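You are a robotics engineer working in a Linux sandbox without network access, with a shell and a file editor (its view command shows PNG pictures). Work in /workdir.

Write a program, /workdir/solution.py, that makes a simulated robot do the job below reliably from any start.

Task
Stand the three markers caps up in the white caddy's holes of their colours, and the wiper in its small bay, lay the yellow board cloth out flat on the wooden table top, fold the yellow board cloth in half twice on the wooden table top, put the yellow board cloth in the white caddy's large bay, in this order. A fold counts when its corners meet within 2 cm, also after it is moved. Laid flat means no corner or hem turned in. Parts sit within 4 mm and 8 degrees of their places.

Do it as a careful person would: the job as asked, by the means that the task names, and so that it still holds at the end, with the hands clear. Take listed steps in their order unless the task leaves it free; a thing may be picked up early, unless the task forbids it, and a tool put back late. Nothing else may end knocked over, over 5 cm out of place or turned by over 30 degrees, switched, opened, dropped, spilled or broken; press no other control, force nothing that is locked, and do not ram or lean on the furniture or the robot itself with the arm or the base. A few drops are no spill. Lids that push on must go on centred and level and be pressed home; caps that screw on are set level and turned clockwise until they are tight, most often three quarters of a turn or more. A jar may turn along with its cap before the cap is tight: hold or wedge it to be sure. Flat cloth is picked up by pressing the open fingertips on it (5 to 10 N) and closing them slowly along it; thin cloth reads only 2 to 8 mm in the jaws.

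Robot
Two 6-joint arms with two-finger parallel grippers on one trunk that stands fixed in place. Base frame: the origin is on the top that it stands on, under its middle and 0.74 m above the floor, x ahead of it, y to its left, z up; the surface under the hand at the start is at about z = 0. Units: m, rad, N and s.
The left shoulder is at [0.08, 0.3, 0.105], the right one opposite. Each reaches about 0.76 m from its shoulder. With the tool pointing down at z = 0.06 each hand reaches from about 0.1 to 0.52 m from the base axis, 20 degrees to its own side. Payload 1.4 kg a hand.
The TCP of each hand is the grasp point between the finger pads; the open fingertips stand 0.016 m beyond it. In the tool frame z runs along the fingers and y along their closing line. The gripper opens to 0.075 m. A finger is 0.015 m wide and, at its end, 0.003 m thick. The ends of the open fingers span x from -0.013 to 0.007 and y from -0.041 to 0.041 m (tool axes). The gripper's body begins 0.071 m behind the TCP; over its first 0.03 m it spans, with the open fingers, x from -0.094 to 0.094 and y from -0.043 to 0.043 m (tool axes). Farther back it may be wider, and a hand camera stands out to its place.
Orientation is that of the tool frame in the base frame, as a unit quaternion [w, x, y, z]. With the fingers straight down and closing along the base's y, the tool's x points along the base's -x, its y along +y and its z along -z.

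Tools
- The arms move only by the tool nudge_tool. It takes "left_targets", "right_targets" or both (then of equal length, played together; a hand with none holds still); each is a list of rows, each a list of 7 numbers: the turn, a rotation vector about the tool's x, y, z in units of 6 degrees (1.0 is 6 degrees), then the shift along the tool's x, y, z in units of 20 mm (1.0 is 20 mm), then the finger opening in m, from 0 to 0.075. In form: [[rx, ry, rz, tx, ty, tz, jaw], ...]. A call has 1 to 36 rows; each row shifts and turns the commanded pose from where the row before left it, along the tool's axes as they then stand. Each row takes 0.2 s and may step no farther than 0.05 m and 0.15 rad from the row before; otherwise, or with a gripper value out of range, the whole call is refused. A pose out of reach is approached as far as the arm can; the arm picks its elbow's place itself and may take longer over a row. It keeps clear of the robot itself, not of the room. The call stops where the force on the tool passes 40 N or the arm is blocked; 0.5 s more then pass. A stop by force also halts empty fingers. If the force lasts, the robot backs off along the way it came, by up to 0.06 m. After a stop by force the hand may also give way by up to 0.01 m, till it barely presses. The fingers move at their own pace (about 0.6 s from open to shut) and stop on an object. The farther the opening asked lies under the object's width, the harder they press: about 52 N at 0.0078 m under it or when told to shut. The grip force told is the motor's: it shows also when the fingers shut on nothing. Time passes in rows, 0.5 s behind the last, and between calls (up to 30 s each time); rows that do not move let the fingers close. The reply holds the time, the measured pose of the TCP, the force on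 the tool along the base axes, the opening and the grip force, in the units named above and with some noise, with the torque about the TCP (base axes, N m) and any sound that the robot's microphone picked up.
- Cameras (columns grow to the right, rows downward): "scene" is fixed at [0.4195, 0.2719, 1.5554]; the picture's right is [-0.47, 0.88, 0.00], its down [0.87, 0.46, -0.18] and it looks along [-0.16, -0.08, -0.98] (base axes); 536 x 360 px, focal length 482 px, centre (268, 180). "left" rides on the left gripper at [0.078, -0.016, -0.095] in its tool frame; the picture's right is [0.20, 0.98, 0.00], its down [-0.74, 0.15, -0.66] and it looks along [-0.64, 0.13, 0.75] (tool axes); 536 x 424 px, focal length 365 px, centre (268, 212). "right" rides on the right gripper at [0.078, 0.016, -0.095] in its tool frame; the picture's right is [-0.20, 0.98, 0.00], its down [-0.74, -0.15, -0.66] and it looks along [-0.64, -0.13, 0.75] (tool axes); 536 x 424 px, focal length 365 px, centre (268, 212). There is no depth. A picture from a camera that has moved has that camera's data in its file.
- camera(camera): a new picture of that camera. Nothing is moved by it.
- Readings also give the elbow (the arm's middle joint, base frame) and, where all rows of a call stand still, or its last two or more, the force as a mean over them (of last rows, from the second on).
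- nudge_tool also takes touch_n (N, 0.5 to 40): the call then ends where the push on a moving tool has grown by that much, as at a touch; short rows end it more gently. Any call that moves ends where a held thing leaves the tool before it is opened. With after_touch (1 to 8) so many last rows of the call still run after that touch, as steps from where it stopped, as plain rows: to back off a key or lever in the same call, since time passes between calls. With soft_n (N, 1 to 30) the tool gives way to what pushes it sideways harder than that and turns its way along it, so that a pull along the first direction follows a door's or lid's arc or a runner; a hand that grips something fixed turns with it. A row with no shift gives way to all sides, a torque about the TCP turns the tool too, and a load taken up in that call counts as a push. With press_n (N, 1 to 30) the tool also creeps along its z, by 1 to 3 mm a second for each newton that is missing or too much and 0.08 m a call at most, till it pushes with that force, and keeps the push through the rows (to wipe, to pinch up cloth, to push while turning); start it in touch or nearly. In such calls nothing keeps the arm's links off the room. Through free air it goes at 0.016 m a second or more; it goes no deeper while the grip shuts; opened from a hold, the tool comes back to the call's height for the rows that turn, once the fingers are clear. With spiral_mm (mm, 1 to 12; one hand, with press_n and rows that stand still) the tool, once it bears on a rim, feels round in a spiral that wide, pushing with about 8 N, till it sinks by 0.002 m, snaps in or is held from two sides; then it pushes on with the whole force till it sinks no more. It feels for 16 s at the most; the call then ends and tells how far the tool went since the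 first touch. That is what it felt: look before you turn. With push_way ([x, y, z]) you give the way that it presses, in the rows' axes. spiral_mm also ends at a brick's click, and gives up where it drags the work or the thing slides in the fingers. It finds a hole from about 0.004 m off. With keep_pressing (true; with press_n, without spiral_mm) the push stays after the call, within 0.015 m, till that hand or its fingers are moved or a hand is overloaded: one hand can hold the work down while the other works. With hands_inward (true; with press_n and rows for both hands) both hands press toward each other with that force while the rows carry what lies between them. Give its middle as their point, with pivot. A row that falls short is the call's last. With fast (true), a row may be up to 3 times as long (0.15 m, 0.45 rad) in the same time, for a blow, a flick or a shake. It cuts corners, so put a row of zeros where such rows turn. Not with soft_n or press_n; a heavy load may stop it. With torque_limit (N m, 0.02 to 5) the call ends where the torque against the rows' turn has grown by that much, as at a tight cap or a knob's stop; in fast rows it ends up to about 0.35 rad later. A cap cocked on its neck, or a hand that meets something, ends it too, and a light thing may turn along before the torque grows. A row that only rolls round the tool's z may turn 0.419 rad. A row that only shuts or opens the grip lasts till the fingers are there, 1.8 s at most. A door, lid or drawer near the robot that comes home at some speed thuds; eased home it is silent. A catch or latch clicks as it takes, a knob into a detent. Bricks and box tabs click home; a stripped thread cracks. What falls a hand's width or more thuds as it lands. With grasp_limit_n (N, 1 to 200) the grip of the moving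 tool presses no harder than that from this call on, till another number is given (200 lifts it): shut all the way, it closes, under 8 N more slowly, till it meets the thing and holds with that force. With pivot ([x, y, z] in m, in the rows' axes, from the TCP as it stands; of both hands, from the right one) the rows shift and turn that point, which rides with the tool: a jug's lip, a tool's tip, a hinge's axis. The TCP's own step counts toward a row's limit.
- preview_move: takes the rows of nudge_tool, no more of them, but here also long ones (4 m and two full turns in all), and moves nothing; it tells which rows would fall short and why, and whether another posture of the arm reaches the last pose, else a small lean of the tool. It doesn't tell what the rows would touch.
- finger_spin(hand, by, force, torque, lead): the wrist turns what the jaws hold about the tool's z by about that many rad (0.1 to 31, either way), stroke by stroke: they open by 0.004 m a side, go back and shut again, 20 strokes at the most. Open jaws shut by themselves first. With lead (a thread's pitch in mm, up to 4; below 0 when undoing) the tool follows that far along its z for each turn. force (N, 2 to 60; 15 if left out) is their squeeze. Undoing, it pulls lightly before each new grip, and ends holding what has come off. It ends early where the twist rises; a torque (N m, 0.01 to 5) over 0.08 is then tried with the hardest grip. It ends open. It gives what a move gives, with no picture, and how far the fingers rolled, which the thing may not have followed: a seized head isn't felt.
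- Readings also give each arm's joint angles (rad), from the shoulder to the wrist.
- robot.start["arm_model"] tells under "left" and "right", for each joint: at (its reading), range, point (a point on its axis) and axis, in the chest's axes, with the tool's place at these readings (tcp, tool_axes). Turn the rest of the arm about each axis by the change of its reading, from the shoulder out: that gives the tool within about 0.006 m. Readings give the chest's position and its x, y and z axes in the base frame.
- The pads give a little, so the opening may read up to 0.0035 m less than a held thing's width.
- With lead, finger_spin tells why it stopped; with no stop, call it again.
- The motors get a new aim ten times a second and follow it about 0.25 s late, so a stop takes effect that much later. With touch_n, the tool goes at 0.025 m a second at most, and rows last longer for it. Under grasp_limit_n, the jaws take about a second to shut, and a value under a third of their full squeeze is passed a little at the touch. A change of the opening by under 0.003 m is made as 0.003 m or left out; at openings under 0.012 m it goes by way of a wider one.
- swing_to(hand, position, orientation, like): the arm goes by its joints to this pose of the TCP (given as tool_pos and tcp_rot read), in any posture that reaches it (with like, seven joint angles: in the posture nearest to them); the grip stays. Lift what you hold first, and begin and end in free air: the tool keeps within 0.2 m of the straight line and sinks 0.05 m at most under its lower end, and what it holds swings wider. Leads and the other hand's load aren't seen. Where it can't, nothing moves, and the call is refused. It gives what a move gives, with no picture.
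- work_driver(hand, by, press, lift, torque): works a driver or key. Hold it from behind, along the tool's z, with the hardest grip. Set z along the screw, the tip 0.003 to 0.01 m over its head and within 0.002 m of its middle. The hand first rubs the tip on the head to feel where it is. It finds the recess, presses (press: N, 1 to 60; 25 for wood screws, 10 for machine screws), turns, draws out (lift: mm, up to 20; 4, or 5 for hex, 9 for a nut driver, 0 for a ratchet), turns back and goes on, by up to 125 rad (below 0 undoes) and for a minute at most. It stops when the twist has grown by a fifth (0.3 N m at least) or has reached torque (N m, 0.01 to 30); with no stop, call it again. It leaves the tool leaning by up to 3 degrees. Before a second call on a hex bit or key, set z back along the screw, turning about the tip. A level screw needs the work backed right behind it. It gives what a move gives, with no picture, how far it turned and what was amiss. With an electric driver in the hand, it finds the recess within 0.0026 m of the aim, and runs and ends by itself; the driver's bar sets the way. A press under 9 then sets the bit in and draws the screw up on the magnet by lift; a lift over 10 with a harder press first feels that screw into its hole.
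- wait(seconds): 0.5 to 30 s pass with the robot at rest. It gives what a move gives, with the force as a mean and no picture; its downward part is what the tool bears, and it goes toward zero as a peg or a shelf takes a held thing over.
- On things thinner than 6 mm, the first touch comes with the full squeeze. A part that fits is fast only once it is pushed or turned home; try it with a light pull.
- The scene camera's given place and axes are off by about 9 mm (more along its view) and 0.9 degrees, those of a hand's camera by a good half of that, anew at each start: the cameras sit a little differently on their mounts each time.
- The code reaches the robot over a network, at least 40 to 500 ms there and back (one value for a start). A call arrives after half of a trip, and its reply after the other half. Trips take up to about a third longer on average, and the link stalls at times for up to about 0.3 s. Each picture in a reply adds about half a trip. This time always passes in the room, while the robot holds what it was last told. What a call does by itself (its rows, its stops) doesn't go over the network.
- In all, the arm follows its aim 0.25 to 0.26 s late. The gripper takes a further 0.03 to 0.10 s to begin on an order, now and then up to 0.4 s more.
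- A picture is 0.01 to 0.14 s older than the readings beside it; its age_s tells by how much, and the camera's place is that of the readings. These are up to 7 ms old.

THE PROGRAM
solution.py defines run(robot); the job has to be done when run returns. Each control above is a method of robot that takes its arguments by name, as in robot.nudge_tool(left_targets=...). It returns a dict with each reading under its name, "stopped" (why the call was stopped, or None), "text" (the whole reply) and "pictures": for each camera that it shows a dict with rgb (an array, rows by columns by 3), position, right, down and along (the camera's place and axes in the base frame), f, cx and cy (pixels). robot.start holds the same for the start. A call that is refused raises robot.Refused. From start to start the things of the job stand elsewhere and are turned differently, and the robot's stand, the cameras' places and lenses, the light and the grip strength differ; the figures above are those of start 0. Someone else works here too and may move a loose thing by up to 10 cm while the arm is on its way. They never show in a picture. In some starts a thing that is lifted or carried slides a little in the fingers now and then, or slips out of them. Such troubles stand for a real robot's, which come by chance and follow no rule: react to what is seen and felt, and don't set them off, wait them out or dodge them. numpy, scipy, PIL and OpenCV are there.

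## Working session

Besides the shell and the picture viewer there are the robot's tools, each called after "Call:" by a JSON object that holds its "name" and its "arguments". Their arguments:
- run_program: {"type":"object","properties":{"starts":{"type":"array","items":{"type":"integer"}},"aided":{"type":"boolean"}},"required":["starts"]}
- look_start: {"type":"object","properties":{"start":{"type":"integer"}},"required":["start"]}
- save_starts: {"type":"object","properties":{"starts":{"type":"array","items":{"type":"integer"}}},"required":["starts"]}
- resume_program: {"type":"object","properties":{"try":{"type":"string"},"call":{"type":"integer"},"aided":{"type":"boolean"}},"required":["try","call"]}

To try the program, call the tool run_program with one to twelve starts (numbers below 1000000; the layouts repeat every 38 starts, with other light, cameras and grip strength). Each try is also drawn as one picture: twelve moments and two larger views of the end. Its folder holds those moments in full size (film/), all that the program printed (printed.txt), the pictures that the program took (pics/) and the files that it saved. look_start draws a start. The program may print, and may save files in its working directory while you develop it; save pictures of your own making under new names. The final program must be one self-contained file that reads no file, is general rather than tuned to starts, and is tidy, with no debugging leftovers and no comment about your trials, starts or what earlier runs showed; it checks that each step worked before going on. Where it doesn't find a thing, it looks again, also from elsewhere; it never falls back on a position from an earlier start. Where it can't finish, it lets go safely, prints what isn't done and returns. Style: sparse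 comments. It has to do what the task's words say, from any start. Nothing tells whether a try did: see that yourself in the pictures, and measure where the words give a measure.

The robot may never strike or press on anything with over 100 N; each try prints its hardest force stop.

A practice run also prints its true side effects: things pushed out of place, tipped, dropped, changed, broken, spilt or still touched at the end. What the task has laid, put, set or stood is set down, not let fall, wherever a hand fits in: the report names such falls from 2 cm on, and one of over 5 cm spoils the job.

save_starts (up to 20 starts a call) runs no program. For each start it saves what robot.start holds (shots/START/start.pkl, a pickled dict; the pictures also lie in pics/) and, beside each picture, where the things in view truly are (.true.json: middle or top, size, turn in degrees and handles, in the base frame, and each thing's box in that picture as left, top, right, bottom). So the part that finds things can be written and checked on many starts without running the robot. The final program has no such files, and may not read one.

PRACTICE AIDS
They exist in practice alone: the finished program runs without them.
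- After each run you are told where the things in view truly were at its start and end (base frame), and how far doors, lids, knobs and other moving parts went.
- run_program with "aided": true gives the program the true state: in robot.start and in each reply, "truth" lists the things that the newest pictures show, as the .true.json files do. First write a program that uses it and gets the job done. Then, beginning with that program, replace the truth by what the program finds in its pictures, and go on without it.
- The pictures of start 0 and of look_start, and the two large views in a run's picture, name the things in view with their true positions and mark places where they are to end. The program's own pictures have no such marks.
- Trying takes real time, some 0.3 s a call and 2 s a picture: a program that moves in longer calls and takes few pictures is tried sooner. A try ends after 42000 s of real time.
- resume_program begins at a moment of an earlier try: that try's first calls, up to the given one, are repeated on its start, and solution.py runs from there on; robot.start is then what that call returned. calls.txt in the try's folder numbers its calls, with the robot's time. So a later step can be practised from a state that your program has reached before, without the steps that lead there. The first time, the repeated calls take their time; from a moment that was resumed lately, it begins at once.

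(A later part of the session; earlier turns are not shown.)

```bash
cd /workdir; cat dev/src/f_bench.py dev/src/g_parts.py dev/src/h_outline.py
```

```text
# Joint readings from which each hand's camera sees the caddy; the first joint counts from the caddy's bearing.
CADDY_POSTURES = {
    "left": [[0.73, -0.28, 2.33, 0.67, 2.73, -1.47], [0.47, 0.12, 1.74, 1.36, 2.15, -0.2], [-0.19, 0.3, 1.36, 1.33, 1.48, -1.36],
             [-0.17, 0.5, 1.17, 1.39, 1.71, 0.68], [-0.88, 0.28, 1.67, 1.16, 0.63, 0.23], [-0.83, -0.28, 1.95, 0.83, 1.03, 1.76]],
    "right": [[-0.06, 0.61, 0.97, 0.6, 2.06, -1.83], [-0.27, 0.55, 1.16, 0.51, 1.42, -1.84], [-0.25, 0.5, 1.45, -0.07, 1.54, -1.91],
              [-0.34, 0.85, 1.15, -0.04, 0.47, 1.53]]}
PARK = {"left": rad(45), "right": rad(5)}


class Bench:
    """Finds the things on the table."""

    def __init__(self, robot):
        self.body = Body(robot)
        self.left, self.right = self.body.left, self.body.right
        self.casts, self.views = {}, []
        self.caddy, self.hole_colours = None, None

    def look(self, arm=None):
        name = "scene" if arm is None else arm.side
        picture = self.body.call("camera", camera=name)["pictures"][name]
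        if name not in self.casts:
            self.casts[name] = colour_cast([View(picture, arm)])
        view = View(picture, arm, self.casts[name])
        self.views = [view] + self.views[:9]
        return view

    def look_over(self, arm, point, yaw=None):
        out = at_height(point, 0) - arm.base
        yaw = bearing(out) if yaw is None else yaw
        self.body.travel({arm: arm.within_reach(pointing(at_height(point, 0.125) - 0.04 * heading(yaw), yaw))})
        return self.look(arm)

    def sweep(self, arm, near=None):
        """Views of all the table that the arm reaches, from the fixed camera and from the hand."""
        side = np.sign(arm.base[1])
        places = [arm.base + reach * heading(side * rad(angle))
                  for reach, angles in ((0.34, (-50, -15, 20, 55, 85)), (0.2, (70, 10, -50))) for angle in angles]
        if near is not None:
            places.sort(key=lambda place: distance(place, near))
        for place in places:
            yield self.look_over(arm, place)
            yield self.look()

    def search(self, name, spot, near=None):
        """What spot finds in the newest views or, failing that, in new ones."""
        for view in chain(list(self.views), self.sweep(self.left, near)):
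            found = spot(view)
            if found is not None:
                return found
        raise Failed(f"the {name} was not found")

    def park(self, *arms):
        for arm in arms:
            arm.jaw = JAW_OPEN
        self.body.travel({arm: pointing(arm.base + 0.2 * heading(PARK[arm.side]) + 0.14 * UP, PARK[arm.side], 0.2) for arm in arms})

    def survey(self):
        """Finds the caddy and calibrates both arms on it."""
        for _ in range(3):
            self.park(self.right)
            self.views = []
            first = self.look_over(self.left, self.left.base + 0.3 * heading(rad(-35)))
            self.look()
            rough, self.hole_colours = self.search("caddy", rough_caddy)
            calibration = Calibration([self.left, self.right], rough)
            views = self.circle_caddy(calibration, first)
            views += self.circle_caddy(calibration, self.look_over(self.right, self.right.base + 0.42 * heading(rad(65))))
            self.park(self.right)
            calibration.solve()
            calibration.sightings, calibration.rings = [], []
            for view in views:
                calibration.add_edges(view)
            if np.sum(calibration.solve() < 2.5) >= len(views) - 1:
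                self.caddy = calibration.caddy
                return
        raise Failed("the caddy could not be measured")

    def circle_caddy(self, calibration, first):
        arm, views = first.arm, []
        calibration.add_fingers(first)
        calibration.solve()
        for posture in CADDY_POSTURES[arm.side]:
            self.body.travel({arm: posture + np.eye(6)[0] * bearing(calibration.caddy[:3, 3] - arm.base) * arm.axes[0, 2]})
            views.append(self.look(arm))
            calibration.add_fingers(views[-1])
            calibration.add_rings(views[-1], self.hole_colours)
            calibration.solve()
            calibration.add_edges(views[-1], search=len(views) < 3)
        return views

    def caddy_in(self, view, share=0.7):
        """The caddy's pose as this view sees it, or None."""
        fit = fit_caddy(view, self.caddy)
        if fit.share < share:
            fit = fit_caddy(view, caddy_at_rings(view, self.caddy, self.hole_colours), search=True)
        if fit.share < share or fit.count < 60:
            return None
        if distance(fit.pose[:3, 3], self.caddy[:3, 3]) > 0.008:
            self.caddy = flat_frame(*fit.pose[:2, 3], bearing(fit.pose[:3, 0]))
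        return fit.pose


MARKER_GRIP, MARKER_LEAN, WIPER_LEAN = 0.097, rad(20), rad(14)
SIDEWAYS = np.array([-0.7, 0.5, 1.5, 1.0, 0.4, 1.3])


def marker_grasp(marker, height=0.0):
    return pointing(at_height(apply(marker, [MARKER_GRIP, 0, 0]), 0.0185 + height), bearing(-marker[:3, 0]), MARKER_LEAN)


def upright(foot, held, yaw):
    """The tool pose, pointing along yaw, that stands the held marker on this spot."""
    axes = pointing(foot, yaw + np.pi, MARKER_LEAN - np.pi / 2)[:3, :3]
    tilt = np.cross(axes @ held[:3, 0], UP)
    axes = rot(unit(tilt) * np.arcsin(np.linalg.norm(tilt))) @ axes
    return frame(foot - axes @ held[:3, 3], axes)


def wiper_grasp(wiper, height=0.0):
    return pointing(at_height(apply(wiper, [-0.01, 0, 0]), 0.03 + height), bearing(wiper[:3, 0]), WIPER_LEAN)


class Parts:
    """Puts the markers and the wiper into the caddy with the left hand."""

    def __init__(self, bench):
        self.bench, self.body, self.arm = bench, bench.body, bench.left
        self.taken_at = None

    def lower(self, goal, force=6):
        """Goes to the goal unless something is in the way; tells how far above it the tool stopped."""
        self.body.go(self.arm, goal, speed=0.04, touch_n=force)
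        return self.arm.position[2] - goal[2, 3]

    def take(self, grasp, width):
        self.body.settle(self.arm, shifted(grasp, 0.02 * UP), 0.002, 2)
        if self.lower(grasp) > 0.005:
            raise Setback("something is in the way")
        self.body.grip({self.arm: 0.0})
        self.taken_at = self.arm.pose
        if abs(self.arm.width - width) > 0.0045:
            raise Setback("the grip missed")

    def release(self, jaw):
        self.body.grip({self.arm: min(jaw, JAW_OPEN)})
        self.arm.load, self.taken_at = np.zeros((0, 3)), None

    def put_back(self):
        """Sets whatever is still held down where it came from."""
        arm = self.arm
        if self.taken_at is not None and arm.width > 0.008:
            with suppress(Setback):
                if distance(arm.position, self.taken_at[:3, 3]) > 0.02:
                    self.body.travel({arm: shifted(self.taken_at, 0.05 * UP)})
                    self.lower(self.taken_at)
        self.release(max(arm.width + 0.018, 0.036))

    def repeat(self, name, move, is_done):
        for _ in range(6):
            try:
                move()
                if is_done():
                    return
            except Setback:
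                self.put_back()
            self.bench.views = []
            self.bench.look()
        raise Failed(f"the {name} could not be put in its place")

    def pick_marker(self, colour):
        """Returns the marker's pose in the hand."""
        bench, arm = self.bench, self.arm
        marker = bench.search(f"{colour} marker", lambda view: rough_marker(view, colour, bench.caddy))
        arm.jaw = JAW_OPEN
        view = bench.look_over(arm, apply(marker, [MARKER_LENGTH / 2, 0, 0]))
        marker = rough_marker(view, colour, bench.caddy)
        if marker is None:
            raise Setback("the marker has moved")
        marker = fit_marker([(view, view.camera)], colour, marker, ON_TABLE).pose
        arm.jaw = 0.036
        self.body.go(arm, marker_grasp(marker, 0.07), marker_grasp(marker, 0.028))
        view = bench.look(arm)
        fit = fit_marker([(view, view.camera)], colour, marker, [0.002, 0.02, 0.1, 0.01, 0.01, 0.002])
        if fit.share < 0.6:
            raise Setback("the marker has moved")
        self.take(marker_grasp(fit.pose), 2 * MARKER_RADIUS)
        held = inverse(arm.pose) @ fit.pose
        axis = unit(held[:3, 0] * [1, 0, 1])
        arm.load = held[None, :3, 3]
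        return frame(held[:3, 3] * [1, 0, 1], np.c_[axis, [0, 1, 0], np.cross(axis, [0, 1, 0])])

    def hole_approach(self, hole, held):
        """The way to point, and the joint readings over the hole, that leave the wrist the most room."""
        arm, options = self.arm, []
        square = bearing(self.bench.caddy[:3, 0])
        seed = SIDEWAYS + np.eye(6)[0] * bearing(hole - arm.base) * arm.axes[0, 2]
        for turn in rad(np.arange(-24, 49, 4)):
            ends = [arm.solve(upright(at_height(hole, z), held, square + turn), seed) for z in (0.11, 0.0, BLOCK_TOP + 0.025)]
            if all(joints is not None for joints in ends):
                room = min(np.minimum(ends - arm.limits[:, 0], arm.limits[:, 1] - ends).min(), 0.4)
                options.append((room - 0.4 * abs(turn), square + turn, ends[-1]))
        if not options:
            raise Setback("a hole is out of reach")
        return max(options, key=lambda option: option[0])[1:]

    def insert_marker(self, colour, held):
        bench, arm = self.bench, self.arm
        hole = HOLES[bench.hole_colours.index(colour)]
        yaw, joints = self.hole_approach(apply(bench.caddy, hole), held)
        self.body.travel({arm: joints})
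        for _ in range(8):
            view = bench.look(arm)
            fit, caddy = held_marker(view, colour, held), bench.caddy_in(view)
            if arm.width < 0.012 or caddy is None:
                break
            held, mouth = fit.pose, apply(caddy, hole)
            arm.load = held[None, :3, 3]
            goal = upright(mouth + UP * 0.007, held, yaw)
            if self.body.miss(arm, goal) > 0.0017 or abs(arm.position[2] - goal[2, 3]) > 0.005:
                self.body.settle(arm, goal)
            elif self.lower(shifted(goal, -UP * (BLOCK_TOP + 0.005)), 5) > 0.012:
                self.body.go(arm, shifted(goal, UP * 0.008), speed=0.06)
            else:
                self.release(0.046)
                self.body.posts.append(at_height(mouth, MARKER_LENGTH + BAY_FLOOR))
                self.body.go(arm, shifted(arm.pose, UP * 0.07))
                return
        raise Setback("the marker did not go in")

    def caddy_views(self, point):
        """Views of a point of the caddy: from where the hand is, then from two places before it."""
        yield self.bench.look(self.arm)
        self.arm.jaw = JAW_OPEN
        for turn in (0.0, -0.5):
            way = bearing(apply(self.bench.caddy, point) - self.arm.base) + turn
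            yield self.bench.look_over(self.arm, apply(self.bench.caddy, point) - 0.13 * heading(way), way)

    def marker_stands(self, colour):
        foot = at_height(HOLES[self.bench.hole_colours.index(colour)], BAY_FLOOR)
        for view in self.caddy_views(foot):
            guess = self.bench.caddy @ frame(foot, rot([0, -np.pi / 2, 0]))
            fit = fit_marker([(view, view.camera)], colour, guess, [1e-4, 0.05, 0.05, 0.003, 0.005, 0.005])
            if fit.count >= 20 and sample(view.likeness(colour), view.camera.project(apply(fit.pose, [[CAP_MIDDLE, 0, 0]]))) > 0.5:
                return True
        return False

    def stand_marker(self, colour):
        self.repeat(f"{colour} marker", lambda: self.insert_marker(colour, self.pick_marker(colour)), lambda: self.marker_stands(colour))

    def pick_wiper(self):
        """Returns the wiper's pose in the hand."""
        bench, arm = self.bench, self.arm
        wiper = bench.search("wiper", rough_wiper)
        arm.jaw = JAW_OPEN
        out = bearing(wiper[:3, 3] - arm.base)
        view = bench.look_over(arm, wiper[:3, 3], out + wrap(bearing(wiper[:3, 0]) - out, np.pi))
        wiper = rough_wiper(view)
        if wiper is None:
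            raise Setback("the wiper has moved")
        wiper = fit_wiper([(view, view.camera)], wiper, ON_TABLE).pose
        wiper = flat_frame(*wiper[:2, 3], out + wrap(bearing(wiper[:3, 0]) - out, np.pi))
        arm.jaw = 0.057
        self.body.go(arm, wiper_grasp(wiper, 0.03))
        view = bench.look(arm)
        fit = fit_wiper([(view, view.camera)], wiper, ON_TABLE, 12)
        if fit.share < 0.6:
            raise Setback("the wiper has moved")
        self.take(wiper_grasp(fit.pose), 2 * WIPER_HALF[1] - 0.002)
        held = inverse(arm.pose) @ fit.pose
        arm.load = apply(held, [[-WIPER_HALF[0], 0, 0], [WIPER_HALF[0], 0, 0]])
        return frame(held[:3, 3] * [1, 0, 1], pointing(UP, 0, WIPER_LEAN)[:3, :3].T)

    def seat_wiper(self, held):
        bench, arm = self.bench, self.arm
        out = bearing(apply(bench.caddy, SMALL_BAY) - arm.base) - bearing(bench.caddy[:3, 0])
        seat = flat_frame(*SMALL_BAY[:2], np.sign(wrap(out)) * np.pi / 2, BAY_FLOOR)

        def over(caddy, height, aside=0.0):
            return caddy @ shifted(seat, [aside, 0, height]) @ inverse(held)

        self.body.travel({arm: arm.within_reach(over(bench.caddy, 0.045, 0.05))})
        self.body.go(arm, over(bench.caddy, 0.032, 0.006), speed=0.1)
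        for attempt in range(10):
            view = bench.look(arm)
            fit = fit_wiper([(view, view.tool_camera)], held, [0.01, 0.08, 0.01, 0.008, 0.002, 0.004], 12)
            caddy = bench.caddy_in(view, 0.5)
            if arm.width < 0.03 or caddy is None:
                break
            held = fit.pose
            goal = over(caddy, 0.017)
            if self.body.miss(arm, goal) > (0.0016, 0.0026)[attempt % 3 == 2] or abs(arm.position[2] - goal[2, 3]) > 0.005:
                self.body.settle(arm, goal, 0.0013, 2)
            elif self.lower(over(caddy, -0.003)) > 0.008:
                self.body.go(arm, shifted(goal, UP * 0.008), speed=0.06)
            else:
                self.release(arm.width + 0.009)
                self.body.go(arm, shifted(arm.pose, UP * 0.03), arm.within_reach(shifted(arm.pose, UP * 0.04 + 0.05 * caddy[:3, 0])))
                return
        raise Setback("the wiper did not go in")

    def wiper_sits(self):
        for view in self.caddy_views(SMALL_BAY):
            caddy = self.bench.caddy_in(view, 0.45)
            if caddy is not None:
                seat = caddy @ flat_frame(*SMALL_BAY[:2], np.pi / 2, BAY_FLOOR)
                fit = fit_wiper([(view, view.camera)], seat, [0.05, 0.05, 0.05, 0.004, 0.004, 0.004], 10)
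                if fit.count >= 20 and distance(fit.pose[:3, 3], seat[:3, 3]) < 0.007:
                    return True
        return False

    def stow_wiper(self):
        self.repeat("wiper", lambda: self.seat_wiper(self.pick_wiper()), self.wiper_sits)


CLOTH_SIDE = 0.295
TABLE = Plan((-0.05, 0.65), (-0.3, 0.9), 0.002)


def top_view(views, colours, z):
    """How like the colours each cell of the table is, and how far off the nearest camera that saw it was."""
    total, weights = 0, 1e-9
    for view in views:
        eye = view.camera.position
        weight = (TABLE.draw(view, view.clear, z) > 0.99) / ((TABLE.x - eye[0]) ** 2 + (TABLE.y - eye[1]) ** 2 + eye[2] ** 2) ** 4
        total = total + weight * TABLE.draw(view, np.max([view.likeness(colour) for colour in colours], 0), z)
        weights = weights + weight
    return total / weights, np.float32(weights ** -0.125)


class Corner:
    """A corner of the cloth's outline: its tip, the way into it, and its angle."""

    def __init__(self, tip, first, second):
        self.tip, self.inward = tip, unit(first + second)
        self.angle = float(np.arccos(np.clip(first @ second, -1, 1)))


class Outline:
    """The cloth's outline on the table, pieced together from views."""

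    def __init__(self, views, z=0.002):
        yellow, ranges = top_view(views, ["yellow"], z)
        mask = cv2.morphologyEx(np.uint8(yellow > 0.5), cv2.MORPH_OPEN, np.ones((2, 2), np.uint8))
        contours = cv2.findContours(cv2.morphologyEx(mask, cv2.MORPH_CLOSE, np.ones((7, 7), np.uint8)),
                                    cv2.RETR_EXTERNAL, cv2.CHAIN_APPROX_NONE)[0]
        cells = max(contours, key=cv2.contourArea)[:, 0] if contours else np.zeros((1, 2), np.int32)
        self.share = cv2.contourArea(cells) * (TABLE.step / CLOTH_SIDE) ** 2
        self.found = self.share > 0.015
        cells = ndimage.gaussian_filter1d(cells.astype(float), 1.0, axis=0, mode="wrap")
        closed = np.r_[cells, cells[:1]]
        lengths = np.r_[0, np.cumsum(np.linalg.norm(np.diff(closed, axis=0), axis=1))]
        cells = np.stack([np.interp(np.arange(0, lengths[-1] + 1e-6, 1.0), lengths, column) for column in closed.T], 1)
        self.points = np.c_[TABLE.to_table(cells), np.zeros(len(cells))]
        self.ranges = sample(cv2.dilate(ranges, np.ones((5, 5), np.uint8)), cells, 10.0)
        self.seen = self.ranges < 2

    def corner(self, index, reach=0.04):
        steps = np.arange(3, int(reach / TABLE.step))
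        edges = []
        for sign in (-1, 1):
            points = self.points[(index + sign * steps) % len(self.points)]
            way = np.linalg.svd(points - points.mean(0), full_matrices=False)[2][0]
            edges.append(way * np.sign(way @ (points[-1] - points[0])))
        return Corner(self.points[index], *edges)

    def tip(self, way, near=None, radius=0.04):
        """The corner that reaches farthest this way, or None if that is not in sight or not near."""
        gaps = np.zeros(len(self.points)) if near is None else np.linalg.norm(self.points[:, :2] - near[:2], axis=1)
        index = int(np.argmax(self.points @ way - 10 * (gaps > radius)))
        if self.found and gaps[index] < radius - 0.005 and self.seen[np.arange(index - 4, index + 5) % len(gaps)].all():
            return self.corner(index)
        return None

    def edge(self, near, inward, radius=0.025):
        """Where the outline crosses the line that runs inward through this point, or None."""
        offsets = self.points[self.seen] - at_height(near, 0)
        along = offsets[(np.abs(offsets @ np.cross(UP, inward)) < 0.012) & (np.abs(offsets @ inward) < radius)] @ inward
        return at_height(near, 0) + inward * np.median(along) if self.found and len(along) > 2 else None

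    def quad(self, ahead):
        """The four outermost corners, for sides that run about along and across this way."""
        angle = rad(cv2.minAreaRect(np.float32(self.points[:, :2] * 1000))[2])
        ahead = heading(bearing(ahead) + wrap(angle - bearing(ahead), np.pi / 2))
        return Quad(self, [int(np.argmax(self.points @ (x * ahead + y * np.cross(UP, ahead))))
                           for x, y in ((-1, 1), (-1, -1), (1, -1), (1, 1))])


def cloth_middle(view):
    outline = Outline([view])
    return outline.points.mean(0) if outline.share > 0.06 else None


class Quad:
    """Corners: near left, near right, far right, far left. Side k runs from corner k to the next one."""

    def __init__(self, outline, indices):
        self.share, self.corners = outline.share, outline.points[indices]
        self.middle = self.corners.mean(0)
        sides = np.roll(self.corners, -1, 0) - self.corners
        self.lengths = np.linalg.norm(sides, axis=1)
        self.along = sides / (self.lengths[:, None] + 1e-9)
        self.inward = np.cross(UP, self.along)
        self.ahead = unit(self.inward[0] - self.inward[2])
        self.skews = np.abs(np.arcsin((self.along * np.roll(self.along, 1, 0)).sum(1).clip(-1, 1)))
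        depths = np.abs(((outline.points[:, None] - self.corners) * self.inward).sum(2))
        self.dents = np.array([depths[depths.argmin(1) == k, k].max(initial=0) for k in range(4)])

    def on_side(self, k, inset):
        """The point of side k that is this far from its first corner or, below zero, from its second one."""
        return self.corners[(k + (inset < 0)) % 4] + self.along[k] * inset

    def measures(self, depth, width, slack, dent):
        """Whether it is a rectangle of this size."""
        return (np.abs(self.lengths - [width, depth, width, depth]).max() < slack and self.dents.max() < dent
                and self.skews.max() < rad(10))
```

```bash
cd /workdir; cat dev/src/i_hands.py dev/src/j_cloth.py dev/src/k_main.py
```

```text
FINGER_END = np.array([0.003, 0, TIP])
UPRIGHT = np.zeros(3)


def tips_of(arm):
    return apply(arm.pose, FINGER_END)


def tilt_of(arm):
    """The turn that takes an upright hand to this one the shortest way."""
    fingers = arm.pose[:3, 2]
    return unit(np.cross(-UP, fingers)) * np.arccos(np.clip(-fingers[2], -1, 1))


def yaw_of(arm):
    return bearing(-rot(-tilt_of(arm)) @ arm.pose[:3, 0])


def toward(way, angle):
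    """The tilt that swings the fingertips this way."""
    return np.cross(way, UP) * angle


def with_tips_at(point, axes):
    return frame(point - axes @ FINGER_END, axes)


def holds_cloth(arm):
    return arm.jaw == 0 and arm.width > 0.0006


class Grasp:
    """Where to take the cloth: at a point of its outline, closing along the way inward. A tip may be taken askew."""

    def __init__(self, point, inward, is_tip=False, yaw=None, lean=0.0):
        self.point, self.inward, self.is_tip, self.yaw, self.lean = point, inward, is_tip, yaw, lean

    def poses(self, arm, jaw, gap, tilt):
        """Tool poses with one fingertip on the table, a gap before the outline, and the other one on the cloth."""
        wanted = bearing(self.point - arm.base) if self.yaw is None else self.yaw
        turns = (0, 15, -15, 30, -30, 45, -45) if self.is_tip else (0,)
        leans = (0, 5, -5, 10, -10, 15, 20, 25, -15, -20) if self.yaw is None else (0, 4, 8, 12, 16)
        options = sorted(product(turns, leans, (0, 180) if self.yaw is None else (0,)), key=lambda option: np.abs(option) @ [1, 1.2, 0.1])
        for turn, lean, flip in rad(options):
            inward = rot(turn * UP) @ self.inward
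            yaw = wanted + wrap(bearing(inward) + np.pi / 2 - wanted, np.pi) + flip
            axes = rot(toward(inward, tilt)) @ pointing(UP, yaw, self.lean + lean)[:3, :3]
            yield with_tips_at(self.point - inward * gap + axes[:, 1] * np.sign(axes[:, 1] @ inward) * jaw / 2, axes)

    def in_sight(self, outline):
        if not self.is_tip:
            return outline.edge(self.point, self.inward)
        corner = outline.tip(-self.inward, self.point)
        return corner and corner.tip


class Hands:
    """Looks at, pinches and carries cloth."""

    def __init__(self, bench):
        self.bench, self.body = bench, bench.body
        self.left, self.right = bench.left, bench.right

    def postures(self, arm, rows):
        """Joint readings for rows of fingertip position, yaw and tilt, leaning outward by as little more as it takes."""
        route, lean = [arm.joints], 0.0
        for row in rows:
            out, axes = unit(at_height(row, 0) - arm.base), rot(row[4:]) @ pointing(UP, row[3])[:3, :3]
            for lean in np.arange(max(lean - rad(7.5), 0), rad(91), rad(2.5)):
                joints = arm.solve(with_tips_at(row[:3], rot(toward(out, lean)) @ axes), route[-1], 0.06)
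                if joints is not None:
                    break
            else:
                raise Setback(f"the {arm.side} hand cannot reach {np.round(row[:3], 2)}")
            route.append(joints)
        return route

    def carry(self, routes, speed=0.15):
        """Moves the fingertips in straight lines through each arm's list of (point, yaw, tilt)."""
        stops = {arm: np.array([np.hstack(stop) for stop in [(tips_of(arm), yaw_of(arm), tilt_of(arm))] + route])
                 for arm, route in routes.items()}
        counts = np.max([np.linalg.norm(np.diff(rows[:, :3], axis=0), axis=1) for rows in stops.values()], 0) // 0.03 + 1
        joints = {}
        for arm, rows in stops.items():
            out = np.array([bearing(row[:3] - arm.base) for row in rows])
            rows[:, 3] = out + wrap(rows[:, 3] - out)
            joints[arm] = self.postures(arm, np.concatenate([np.linspace(a, b, int(count) + 1)[1:]
                                                             for a, b, count in zip(rows, rows[1:], counts)]))
        holding, done = [arm for arm in routes if holds_cloth(arm)], 0
        for _ in range(3):
            stopped = self.body.follow({arm: route[min(done + 1, len(route) - 1):] for arm, route in joints.items()}, speed)
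            if not all(map(holds_cloth, holding)):
                raise Setback("the cloth slipped out")
            if not stopped:
                return
            done = int(np.argmin(sum(np.linalg.norm(np.subtract(route, arm.joints), axis=1) for arm, route in joints.items())))
        raise Setback(stopped)

    def shift(self, arms, step):
        self.carry({arm: [(tips_of(arm) + step, yaw_of(arm), tilt_of(arm))] for arm in arms})

    def let_go(self, arms, jaw=0.04):
        self.body.grip({arm: jaw for arm in arms})
        self.shift(arms, 0.05 * UP)

    def scoop(self, grasps, jaw, gap, tilt=rad(4), follow=0.001, z=0.002):
        """Presses the open fingertips down across the outline and closes them slowly."""
        body, poses, hovers = self.body, {}, {}
        for arm, grasp in grasps.items():
            for pose in grasp.poses(arm, jaw, gap, tilt):
                hovers[arm] = arm.solve(shifted(pose, 0.028 * UP), margin=0.04)
                if hovers[arm] is not None and arm.solve(pose, hovers[arm]) is not None:
                    poses[arm], arm.jaw = pose, jaw
                    break
            else:
                raise Setback(f"the {arm.side} hand cannot reach the cloth")
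        self.go_clear(hovers)
        for arm, grasp in grasps.items():
            point = grasp.in_sight(Outline([self.look(arm)], z))
            if point is None:
                raise Setback("the cloth has moved")
            poses[arm] = shifted(poses[arm], point - grasp.point)
        body.glide({arm: [shifted(pose, 0.01 * UP), shifted(pose, -0.003 * UP)] for arm, pose in poses.items()}, 0.07)
        press = dict(press_n=7, push_way=unit(sum(-pose[2, :3] for pose in poses.values())).tolist())
        body.grip({arm: jaw for arm in poses}, 2, **press)
        shares, paths = np.arange(1, 7) / 6, {}
        for arm, pose in poses.items():
            roll = np.arcsin(arm.pose[2, 1]) - np.arcsin(pose[2, 1])
            level = arm.read_pose @ frame(FINGER_END, rot([roll, 0, 0])) @ frame(-FINGER_END, np.eye(3))
            paths[arm] = [shifted(level, grasps[arm].inward * share * follow) for share in shares]
        stopped = body.play(paths, 1 - shares, **press)
        for _ in range(3):
            stopped = stopped and body.grip({arm: 0.0 for arm in poses}, 2, **press)
        if not all(map(holds_cloth, poses)):
            raise Setback("the fingers closed on nothing")

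    def go_clear(self, postures):
        """Travels to the joint readings; an idle arm that would be in the way is parked first."""
        if not self.body.apart(postures):
            idle = [arm for arm in (self.left, self.right) if arm not in postures and not holds_cloth(arm)]
            if idle:
                self.bench.park(*idle)
        self.body.travel(postures)

    def look(self, arm=None):
        view = self.bench.look(arm)
        for other in (self.left, self.right):
            if other is not arm:
                view.mask_arm(other)
        return view

    def viewpoint(self, arm, point):
        """Joint readings that have the point in the upper half of the picture, clear of the fingers."""
        out, near = bearing(point - arm.base), 0.215 - distance(point[:2], arm.base[:2])
        yaw = out - np.sign(arm.base[1]) * rad(75) * (near > 0)
        for lean in rad(np.arange(0, 60, 3)):
            pose = pointing(0.125 * UP, yaw, lean)
            eye = pose @ arm.mount
            ray = eye[:3, :3] @ [0, -0.28, 1]
            pose = shifted(pose, at_height(point - eye[:3, 3] + ray * eye[2, 3] / ray[2], 0) + max(near, 0) * heading(out))
            joints = arm.solve(pose, margin=0.04)
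            if joints is not None:
                return joints
        raise Setback(f"the {arm.side} hand cannot look at {np.round(point, 2)}")

    def look_at(self, points):
        """A view of each arm's point."""
        postures = {arm: self.viewpoint(arm, point) for arm, point in points.items()}
        if len(points) > 1 and not self.body.apart(postures):
            return [view for arm in points for view in self.look_at({arm: points[arm]})]
        for arm in points:
            arm.jaw = JAW_OPEN
        self.go_clear(postures)
        return [self.look(arm) for arm in points]

    def look_around(self, points):
        """Views of all the points, each by the arm on its side."""
        queues = {self.left: [p for p in points if p[1] > 0.08], self.right: [p for p in points if p[1] <= 0.08]}
        views = []
        while any(queues.values()):
            views += self.look_at({arm: queue.pop(0) for arm, queue in queues.items() if queue})
        return views

    def measure(self, points, z=0.002):
        """The cloth's whole outline. The looks begin at these points."""
        views, visited = self.look_around(points), list(points)
        if not views or not Outline(views).found:
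            self.look()
            self.bench.views = self.bench.views[:1]
            visited.append(self.bench.search("cloth", cloth_middle))
            views += self.look_around(visited[-1:])
        for _ in range(5):
            outline = Outline(views, z)
            blind = outline.points[outline.ranges > 0.4]
            novelty = np.linalg.norm(blind[:, None] - visited, axis=2).min(1)
            if len(blind) < 12 or novelty.max() < 0.05:
                break
            visited.append(blind[np.argsort(novelty)[len(blind) * 3 // 4]])
            views += self.look_around(visited[-1:])
        return Outline(views, z)

    def find_tip(self, arm, way, near):
        """The corner of the cloth that reaches farthest this way."""
        views = []
        for _ in range(4):
            views += self.look_at({arm: near})
            outline = Outline(views)
            if not outline.found:
                break
            corner = outline.tip(way)
            if corner is not None and distance(corner.tip, near) < 0.09:
                return corner
            near = outline.points[np.argmax(outline.points @ way)]
        raise Setback("no corner was found")


AHEAD, LEFT = heading(0), heading(np.pi / 2)
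HEM_INSET, HEM_LEAN = 0.045, rad(17)


def square_at(middle, depth=CLOTH_SIDE, width=CLOTH_SIDE):
    return [middle + AHEAD * x * depth / 2 + LEFT * y * width / 2 for x, y in ((-1, 1), (-1, -1), (1, -1), (1, 1))]


class Cloth:
    """Spreads, folds and stows the cloth."""

    def __init__(self, bench):
        self.bench, self.hands = bench, Hands(bench)
        self.left, self.right = bench.left, bench.right
        self.spot, self.table_edge, self.setbacks = None, None, 0

    def find_spot(self):
        """Picks the free place, before both arms and at the table's far edge, where the cloth is to lie."""
        views = self.hands.look_at({self.left: np.array([0.42, 0.2, 0]), self.right: np.array([0.3, -0.06, 0])})
        bare, ranges = top_view(views, ["wood", "yellow"], 0.0)
        blocked = cv2.morphologyEx(np.uint8((bare < 0.5) & (ranges < 2)), cv2.MORPH_OPEN, np.ones((5, 5), np.uint8)) > 0
        beyond = np.where(blocked & (TABLE.x > 0.35), TABLE.x, 0.5).min(1)
        self.table_edge = float(np.median(beyond[np.abs(TABLE.y[:, 0] - 0.15) < 0.1]))
        x = self.table_edge - 0.022 - CLOTH_SIDE / 2
        clutter = TABLE.y[blocked & (np.abs(TABLE.x - x) < CLOTH_SIDE / 2) & (TABLE.y < 0.02)]
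        self.spot = np.array([x, max(0.1, clutter.max(initial=-1) + 0.012 + CLOTH_SIDE / 2), 0])

    def both(self, middles, span, lean=0.0):
        """Routes that keep the hands a span apart, facing each other, around each (x, y, z, angle of their line)."""
        return {arm: [(np.array(middle[:3]) + sign * heading(middle[3]) * span / 2, middle[3] + np.pi * (sign > 0),
                       toward(-sign * heading(middle[3]), lean)) for middle in middles]
                for arm, sign in ((self.left, 1), (self.right, -1))}

    def lay(self, span, short, aside=0.0):
        """Lets the cloth hang from both hands and draws it over the table's edge onto its spot."""
        start, (x, y, _), out = (tips_of(self.left) + tips_of(self.right)) / 2, self.spot + aside * LEFT, self.table_edge + 0.055
        line, square, near = bearing(tips_of(self.left) - tips_of(self.right)), np.pi / 2, x - CLOTH_SIDE / 2 + short
        self.hands.carry(self.both([(*start[:2], 0.15, (line + square) / 2), (0.42, y, 0.32, square), (out, y, 0.31, square),
                                    (out, y, 0.17, square), (near + 0.025, y, 0.02, square), (near, y, 0.01, square)],
                                   span, HEM_LEAN), 0.2)
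        self.hands.let_go([self.left, self.right])

    def unfurl(self, outline, way):
        """Hung from any point, the cloth ends in a corner; hung from both of them, in a corner next to that one."""
        hands, left, right, (x, y, _) = self.hands, self.left, self.right, self.spot
        self.bench.park(right)
        index = int(np.argmax(outline.points @ way))
        first = outline.corner(index + 40 * (outline.share > 0.45) - len(outline.points))
        inward = first.inward if first.angle < rad(130) else unit(outline.points.mean(0) - first.tip)
        hands.scoop({left: Grasp(first.tip, inward, is_tip=outline.share <= 0.45)}, 0.042, 0.008)
        end = np.array([x, y + 0.27, 0.03])
        hands.carry({left: [(at_height(tips_of(left), 0.2), yaw_of(left), UPRIGHT), (np.array([x, y - 0.08, 0.44]), rad(-30), UPRIGHT),
                            (np.array([x, y - 0.06, 0.34]), rad(-30), UPRIGHT), (end, 0.3, UPRIGHT)]}, 0.22)
        second = hands.find_tip(right, -LEFT, at_height(end, 0) - 0.31 * LEFT)
        hands.scoop({right: Grasp(second.tip, second.inward, is_tip=True)}, 0.026, 0.006)
        span, line = distance(tips_of(left)[:2], tips_of(right)[:2]) + 0.01, rad(80)
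        middles = [(x, y + 0.12, 0.12), (x + 0.06, y + 0.08, 0.3), (x + 0.13, y + 0.06, 0.28), (x + 0.13, y + 0.06, 0.24),
                   (x - 0.11, y + 0.08, 0.03)]
        hands.carry({arm: [(middle + sign * heading(line) * span / 2, yaw, UPRIGHT) for middle in middles]
                     for arm, sign, yaw in ((left, 1, 0.3), (right, -1, 0.0))}, 0.2)
        hands.let_go([left])
        third = hands.find_tip(left, heading(line - np.pi / 2), np.array([x + 0.1, y + 0.05, 0]))
        hands.scoop({left: Grasp(third.tip, third.inward, is_tip=True)}, 0.026, 0.006)
        self.lay(min(distance(tips_of(left), tips_of(right)) + 0.02, CLOTH_SIDE - 0.028), 0.015, 0.025)

    def take_hem(self, quad, side):
        """Takes the near or the far hem with both hands, away from its corners so that they stay flat."""
        grasps = {}
        for arm, sign in ((self.left, 1), (self.right, -1)):
            sign *= 1 - side
            grasps[arm] = Grasp(quad.on_side(side, sign * HEM_INSET), quad.inward[side], yaw=bearing(sign * quad.along[side]), lean=HEM_LEAN)
        self.hands.scoop(grasps, 0.028, 0.005)
        return grasps

    def spread(self, outline, quad, turn):
        """Lays the cloth anew from its better hem or, if it is bunched, from scratch."""
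        flaws = {side: abs(quad.lengths[side] - CLOTH_SIDE) + quad.dents[side] + 0.005 * (side == 0) for side in (0, 2)}
        side = min(flaws, key=flaws.get)
        if quad.share > 0.6 and flaws[side] < 0.07 and self.setbacks < 2:
            self.take_hem(quad, side)
            self.lay(distance(tips_of(self.left), tips_of(self.right)), 0.012)
        else:
            self.unfurl(outline, heading(rad([0, -50, 40][turn % 3])))

    def fold_over(self, holds, way, depth):
        """holds: for each hand its lean, the corner beside it, the one that this is to meet, and the ways along their hems."""
        hands, insets, targets = self.hands, {}, {}
        starts = {arm: (at_height(tips_of(arm), 0), yaw_of(arm)) for arm in holds}
        for arm, (_, corner, target, hem, _) in holds.items():
            insets[arm], targets[arm] = (starts[arm][0] - corner) @ hem, target

        def stops(arm, places):
            (start, yaw), (lean, *_, hem) = starts[arm], holds[arm]
            end = targets[arm] + hem * insets[arm] - way * (depth - 0.008)
            return [(start + (end - start) * share + z * UP, yaw, toward(hem, lean)) for share, z in places]

        hands.carry({arm: stops(arm, [(0.05, 0.04), (0.25, 0.077), (0.5, 0.1), (0.7, 0.08)]) for arm in holds}, 0.13)
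        for arm in holds:
            corner = Outline([hands.look(arm)]).tip(unit(way - holds[arm][-1]), targets[arm])
            if corner is not None and abs(corner.angle - np.pi / 2) < 0.5:
                targets[arm] = corner.tip
        hands.carry({arm: stops(arm, [(0.95, 0.033), (1.0, 0.011)]) for arm in holds}, 0.13)
        hands.let_go(list(holds))
        return list(targets.values())

    def fold_once(self, quad):
        """Lays the near half on the far half."""
        self.take_hem(quad, 0)
        corners, along = quad.corners, quad.along
        return self.fold_over({self.left: (HEM_LEAN, corners[0], corners[3], along[0], -along[2]),
                               self.right: (HEM_LEAN, corners[1], corners[2], -along[0], along[2])}, quad.ahead, 0.023)

    def fold_again(self, strip):
        """Lays the left half on the right half."""
        self.bench.park(self.right)
        way, jaw, gap = unit(strip.inward[3] - strip.inward[1]), 0.038 + 0.004 * self.setbacks, 0.005
        self.hands.scoop({self.left: Grasp(strip.on_side(3, 0.068), strip.inward[3])}, jaw, gap, z=0.004)
        if self.left.width < 0.0024:
            raise Setback("only one layer was caught")
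        return self.fold_over({self.left: (0.0, strip.corners[3], strip.corners[2], strip.along[3], -strip.along[1])}, way, jaw - gap)

    def stow(self, packet):
        """Draws the folded cloth by its spine over the rim and into the bay."""
        hands, arm, caddy = self.hands, self.left, self.bench.caddy
        hands.scoop({arm: Grasp(packet.on_side(3, packet.lengths[3] / 2), packet.inward[3])}, 0.036, 0.011, rad(8), 0.01, 0.008)
        bay, way = apply(caddy, LARGE_BAY * [1, 1, 0]), unit(caddy[:3, 1] * np.sign(caddy[1, 1]))
        yaw = yaw_of(arm) + wrap(bearing(way) - bearing(-packet.inward[3]))
        first = (tips_of(arm) + 0.03 * UP - 0.02 * packet.inward[3], yaw_of(arm), UPRIGHT)
        hands.carry({arm: [first] + [(bay + way * s + z * UP, yaw, UPRIGHT) for s, z in ((-0.25, 0.04), (-0.13, 0.06), (-0.03, 0.06))]})
        hands.carry({arm: [(bay + way * s + z * UP, yaw, UPRIGHT) for s, z in ((0.04, 0.04), (0.063, 0.018))]}, 0.08)
        hands.let_go([arm], 0.03)
        return bay

    def is_stowed(self, outline):
        inside = apply(inverse(self.bench.caddy), outline.points) - LARGE_BAY
        return outline.share > 0.18 and np.abs(inside[:, :2]).max() < BAY_HALF + 0.008

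    def set_down(self):
        """Lowers whatever is still held onto the table and takes the hands off it."""
        high = [arm for arm in (self.left, self.right) if holds_cloth(arm) and tips_of(arm)[2] > 0.07]
        with suppress(Setback):
            if high:
                step = self.spot - at_height(np.mean([tips_of(arm) for arm in high], 0), 0)
                self.hands.carry({arm: [(tips_of(arm) + step, yaw_of(arm), UPRIGHT),
                                        (at_height(tips_of(arm) + step - 0.08 * AHEAD, 0.04), yaw_of(arm), UPRIGHT)] for arm in high})
        self.hands.let_go([self.left, self.right])

    def put_away(self, looks=(), folds=0):
        """Measures the cloth, takes the step that its shape calls for, and so on till it lies folded in the bay."""
        half, met, unfurled = CLOTH_SIDE / 2, [], 0
        if self.spot is None:
            self.find_spot()
        for _ in range(18):
            outline = self.hands.measure(looks, (0.002, 0.004, 0.008)[folds])
            quad = outline.quad(AHEAD)
            looks = square_at(self.spot - 0.03 * AHEAD, 0.23, 0.26)
            if folds == 2 and self.is_stowed(outline):
                return
            try:
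                if folds == 2 and quad.measures(half, half, 0.03, 0.025) and self.setbacks < 4:
                    looks = [self.stow(quad)]
                elif folds and quad.measures(half, CLOTH_SIDE, 0.025, 0.025) and self.setbacks < 4:
                    met, folds = self.fold_again(quad), 2
                    looks = [met[0] - 0.07 * AHEAD + 0.04 * LEFT]
                elif self.is_flat(quad) and self.is_handy(quad):
                    met, folds = self.fold_once(quad), 1
                    looks = [corner - 0.08 * AHEAD for corner in met]
                else:
                    folds, unfurled = 0, unfurled + 1
                    self.spread(outline, quad, unfurled - 1)
                self.setbacks = 0
            except Setback:
                self.setbacks += 1
                self.set_down()
        raise Failed("the cloth could not be folded and put away")

    def is_flat(self, quad):
        return quad.measures(CLOTH_SIDE, CLOTH_SIDE, 0.02, 0.013) and quad.share > 0.92

    def is_handy(self, quad):
        return np.abs(quad.corners - square_at(self.spot)).max() < 0.05 and quad.corners[:, 0].max() < self.table_edge


def run(robot):
    bench = Bench(robot)
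    parts, cloth = Parts(bench), Cloth(bench)
    steps = {"standing the markers in their holes": lambda: [parts.stand_marker(colour) for colour in bench.hole_colours[::-1]],
             "putting the wiper in its bay": parts.stow_wiper,
             "spreading, folding and stowing the cloth": cloth.put_away}
    try:
        bench.survey()
        for name in list(steps):
            steps[name]()
            del steps[name]
    except (Failed, robot.Refused) as error:
        print(f"Stopped: {error}. Not done: {'; '.join(steps)}.")
        with suppress(Failed, robot.Refused):
            parts.put_back()
            cloth.set_down()
    with suppress(Failed, robot.Refused):
        bench.park(bench.left, bench.right)
```

```bash
cd /workdir; cat dev/dbg.py dev/dbgc.py dev/exp_all.py dev/build.sh dev/lg.sh
```

```text
import pickle, traceback, time
np.set_printoptions(linewidth=200, suppress=True, precision=4)
LOG = open('log.txt', 'w'); COUNT = dict(call=0, pic=0)
def log(*a): print(*a, file=LOG, flush=True)
_call = Body.call
def call(self, tool, **k):
    r = _call(self, tool, **k); COUNT['call'] += 1
    if tool == 'camera':
        COUNT['pic'] += 1; self.truth = r.get('truth'); log(COUNT['call'], 'camera', k['camera'])
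    else:
        arms = [a for a in (self.left, self.right) if a.side + '_targets' in k]
        log(COUNT['call'], 't%.1f' % r['clock'], *[f"{a.side[0]}{len(k[a.side+'_targets'])} {(a.position*1000).round(1)} w{a.width*1000:.1f} g{r[a.side+'_grasp_force']:.0f} f{r[a.side+'_wrist_force'][2]:.0f} roll{np.degrees(a.pose[2,1]):.1f}" for a in arms], {n: v for n, v in k.items() if 'targets' not in n} or '', (r['stopped'] or '')[:70], '|'.join(l for l in r['text'].splitlines() if 'sound' in l or 'short' in l))
    return r
Body.call = call
_look = Bench.look
VIEWS = []
def look(self, arm=None):
    v = _look(self, arm); v.n = COUNT['call']; v.fits = []
    VIEWS.append(dict(n=v.n, picture=v.picture, side=arm and arm.side, reply={k: x for k, x in self.body.reply.items() if k != 'pictures'}, camera=v.camera.pose, mount=arm and arm.mount, offsets=arm and arm.offsets, truth=self.body.truth, fits=v.fits, cast=self.casts['scene' if arm is None else arm.side]))
    return v
Bench.look = look
QUIET = []
def quiet(f):
    def g(view, *a, **k):
        QUIET.append(1); r = f(view, *a, **k); QUIET.pop()
        if not QUIET: note(view, r)
        return r
    return g
def note(v, f):
    v.fits.append((f.model.__name__, f.camera.pose, f.pose, f.share))
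    log('   fit', v.n, f.model.__name__, '%.2f' % f.share, f.count, (f.pose[:3, 3] * 1000).round(1), np.degrees(rotvec(f.pose[:3, :3])).round(1))
fit_caddy, held_marker = quiet(fit_caddy), quiet(held_marker)
_fit = Fit.__init__
def fit_init(self, sights, model, guess, spread, stages, pivot=None):
    _fit(self, sights, model, guess, spread, stages, pivot)
    v, c = sights[0]; self.model, self.camera = model, c
    if model is not ring_edges and hasattr(v, 'fits') and not QUIET:
        note(v, self)
Fit.__init__ = fit_init
_solve = Calibration.solve
def cal_solve(self):
    m = _solve(self); log('   cal', m.round(1), [np.degrees(a.offsets).round(1) for a in self.arms], (self.caddy[:3, 3] * 1000).round(1), len(self.tips)); return m
Calibration.solve = cal_solve
_miss = Body.miss
def miss(self, arm, goal):
    m = _miss(self, arm, goal); log('   miss %.1f dz %.1f' % (m * 1000, (arm.position[2] - goal[2, 3]) * 1000)); return m
Body.miss = miss
def save_state(bench, name='state.pkl'):
    robot, views = bench.body.robot, bench.views
    bench.body.robot = None; bench.views = []
    pickle.dump(dict(call=COUNT['call'], casts=bench.casts, caddy=bench.caddy, colours=bench.hole_colours, posts=bench.body.posts, arms={a.side: vars(a) for a in (bench.left, bench.right)}), open(name, 'wb'))
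    bench.body.robot, bench.views = robot, views
def guarded(f):
    def run(robot):
        try: f(robot)
        except Exception: print(traceback.format_exc()[-900:]); log(traceback.format_exc())
        pickle.dump(VIEWS, open('views.pkl', 'wb'))
    return run
def restore(robot, run, name='state.pkl'):
    S = pickle.load(open(f'/workdir/runs/{run}/{name}', 'rb')); now = robot.start
    first = pickle.load(open(f'/workdir/runs/{run}/start.pkl', 'rb')); pickle.dump(first, open('start.pkl', 'wb'))
    class Old: start = first
    bench = Bench(Old); bench.body.robot = robot
    for a in (bench.left, bench.right): vars(a).update(S['arms'][a.side])
    bench.casts, bench.caddy, bench.hole_colours, bench.body.posts = S['casts'], S['caddy'], S['colours'], S['posts']
    bench.body.call('wait', seconds=0.5); COUNT['call'] = S['call']; COUNT['call'] += 1
    return bench
def restore3(robot):
    bench = restore(robot, '011_start3'); c = pickle.load(open('/workdir/dev/cal3.pkl', 'rb'))
    for a, (o, m) in zip((bench.left, bench.right), c): a.offsets, a.mount = o, m
    bench.caddy = c[2]; bench.body.posts = [at_height(p, 0.139) for p in apply(c[2], HOLES)]
    bench.casts['right'] = pickle.load(open('/workdir/runs/013_start3/views.pkl', 'rb'))[0]['cast']
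    return bench
def T(bench, tag=''):
    t = [t for t in bench.body.truth or [] if 'cloth' in t['name']]
    log('  TRUTH', tag, t and [(np.array(t[0]['own_corners']) * 1000).astype(int).tolist(), t[0]['lies_open'], t[0]['top_z']])

def S(bench, tag=''):
    v = bench.look(); T(bench, tag); return v
def desc(c):
    return None if c is None else ((c.tip * 1000).astype(int)[:2], 'in', int(np.degrees(bearing(c.inward))), 'angle', int(np.degrees(c.angle)))
def again(robot, run, name='state.pkl'):
    return restore(robot, run, name)
def variant():
    import fcntl
    with open('/workdir/dev/queue.txt', 'r+') as f:
        fcntl.flock(f, fcntl.LOCK_EX); lines = f.read().splitlines(); f.seek(0); f.truncate(); f.write('\n'.join(lines[1:]))
    log('VARIANT', lines[0], time.strftime('%H:%M:%S')); return eval('dict(%s)' % lines[0])
def mm(x): return (np.array(x) * 1000).round().astype(int).tolist()
def spy(cls, name, before=None, after=None):
    f = getattr(cls, name)
    def g(self, *a, **k):
        if before: before(self, *a, **k)
        try: r = f(self, *a, **k)
        except Failed as e:
            if not hasattr(e, 'told'): e.told = 1; log('  !!', name, e)
            raise
        if after: after(self, r, *a, **k)
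        return r
    setattr(cls, name, g)
def stage(name):
    def before(self, *a, **k):
        log('==', name, 'call', COUNT['call'], time.strftime('%H:%M:%S'))
        save_state(self.bench, 'state%d.pkl' % COUNT['call'])
        pickle.dump((name, getattr(self, 'spot', 0), getattr(self, 'table_edge', 0), [(type(x).__name__, vars(x)) if hasattr(x, '__dict__') else (None, x) for x in a]), open('stage%d.pkl' % COUNT['call'], 'wb'))
    return before
for _n in ('unfurl', 'take_hem', 'lay', 'fold_once', 'fold_again', 'stow', 'set_down'): spy(Cloth, _n, stage(_n))
spy(Cloth, 'find_spot', None, lambda s, r: log('  spot', mm(s.spot), s.table_edge))
spy(Cloth, 'fold_over', None, lambda s, r, *a: log('  met', mm(r)))
def told_quad(s, q, *a): log('  quad %.2f' % q.share, mm(q.corners[:, :2]), mm(q.lengths), 'dents', mm(q.dents), np.degrees(q.skews).astype(int))
spy(Outline, 'quad', None, told_quad)
spy(Hands, 'measure', None, lambda s, o, *a: (T(s.bench, 'measured'), log('  share %.2f' % o.share)))
spy(Hands, 'find_tip', None, lambda s, c, *a: (T(s.bench, 'tip'), log('  tip', desc(c))))
spy(Grasp, 'in_sight', None, lambda s, p, *a: log('  sight', mm(s.point), p is not None and mm(p - s.point)))
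spy(Hands, 'scoop', None, lambda s, r, grasps, *a, **k: ([s.bench.look(arm) for arm in grasps], T(s.bench, 'closed')) if PEEK else None)
spy(Hands, 'carry'); spy(Cloth, 'fold_again')
PEEK = True
for _n in ('pick_marker', 'insert_marker', 'pick_wiper', 'seat_wiper', 'put_back'): spy(Parts, _n, stage(_n))
for _n in ('marker_stands', 'wiper_sits'): spy(Parts, _n, None, lambda s, r, *a: log('  check', r))
spy(Bench, 'survey'); spy(Bench, 'search'); spy(Cloth, 'put_away', stage('put_away'))
_init = Bench.__init__
def bench_init(self, robot):
    _init(self, robot)
    if robot.start['clock'] < 0.01: pickle.dump(robot.start, open('start.pkl', 'wb'))
Bench.__init__ = bench_init
def resume(robot, run, call):
    bench = restore(robot, run, 'state%d.pkl' % call); name, spot, edge, a = pickle.load(open(f'/workdir/runs/{run}/stage{call}.pkl', 'rb'))
    cloth = Cloth(bench); cloth.spot, cloth.table_edge = spot, edge
    def thaw(kind, x):
        if kind is None: return x
        o = object.__new__(globals()[kind]); vars(o).update(x); return o
    return cloth, [thaw(*x) for x in a]
run = guarded(run)
#!/bin/bash
cd /workdir
cat dev/src/*.py > dev/lib.py
if [ -n "$1" ]; then cat dev/lib.py "${@/#/dev/}" > solution.py; else cp dev/lib.py solution.py; fi
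python3 -m py_compile solution.py
#!/bin/bash
# lg.sh [run] [grep -v pattern]: short log
cd /workdir; date; R=${1:-$(ls runs | tail -1)}; R=$(ls runs | grep "^$R" | head -1); echo $R
grep -v "camera${2:+\|$2}" runs/$R/log.txt | sed 's/{.press_n.*}/press/; s/\.[0-9]\]/]/g; s/\. / /g; s/  */ /g; s/, /,/g' | cut -c1-${W:-170}
```

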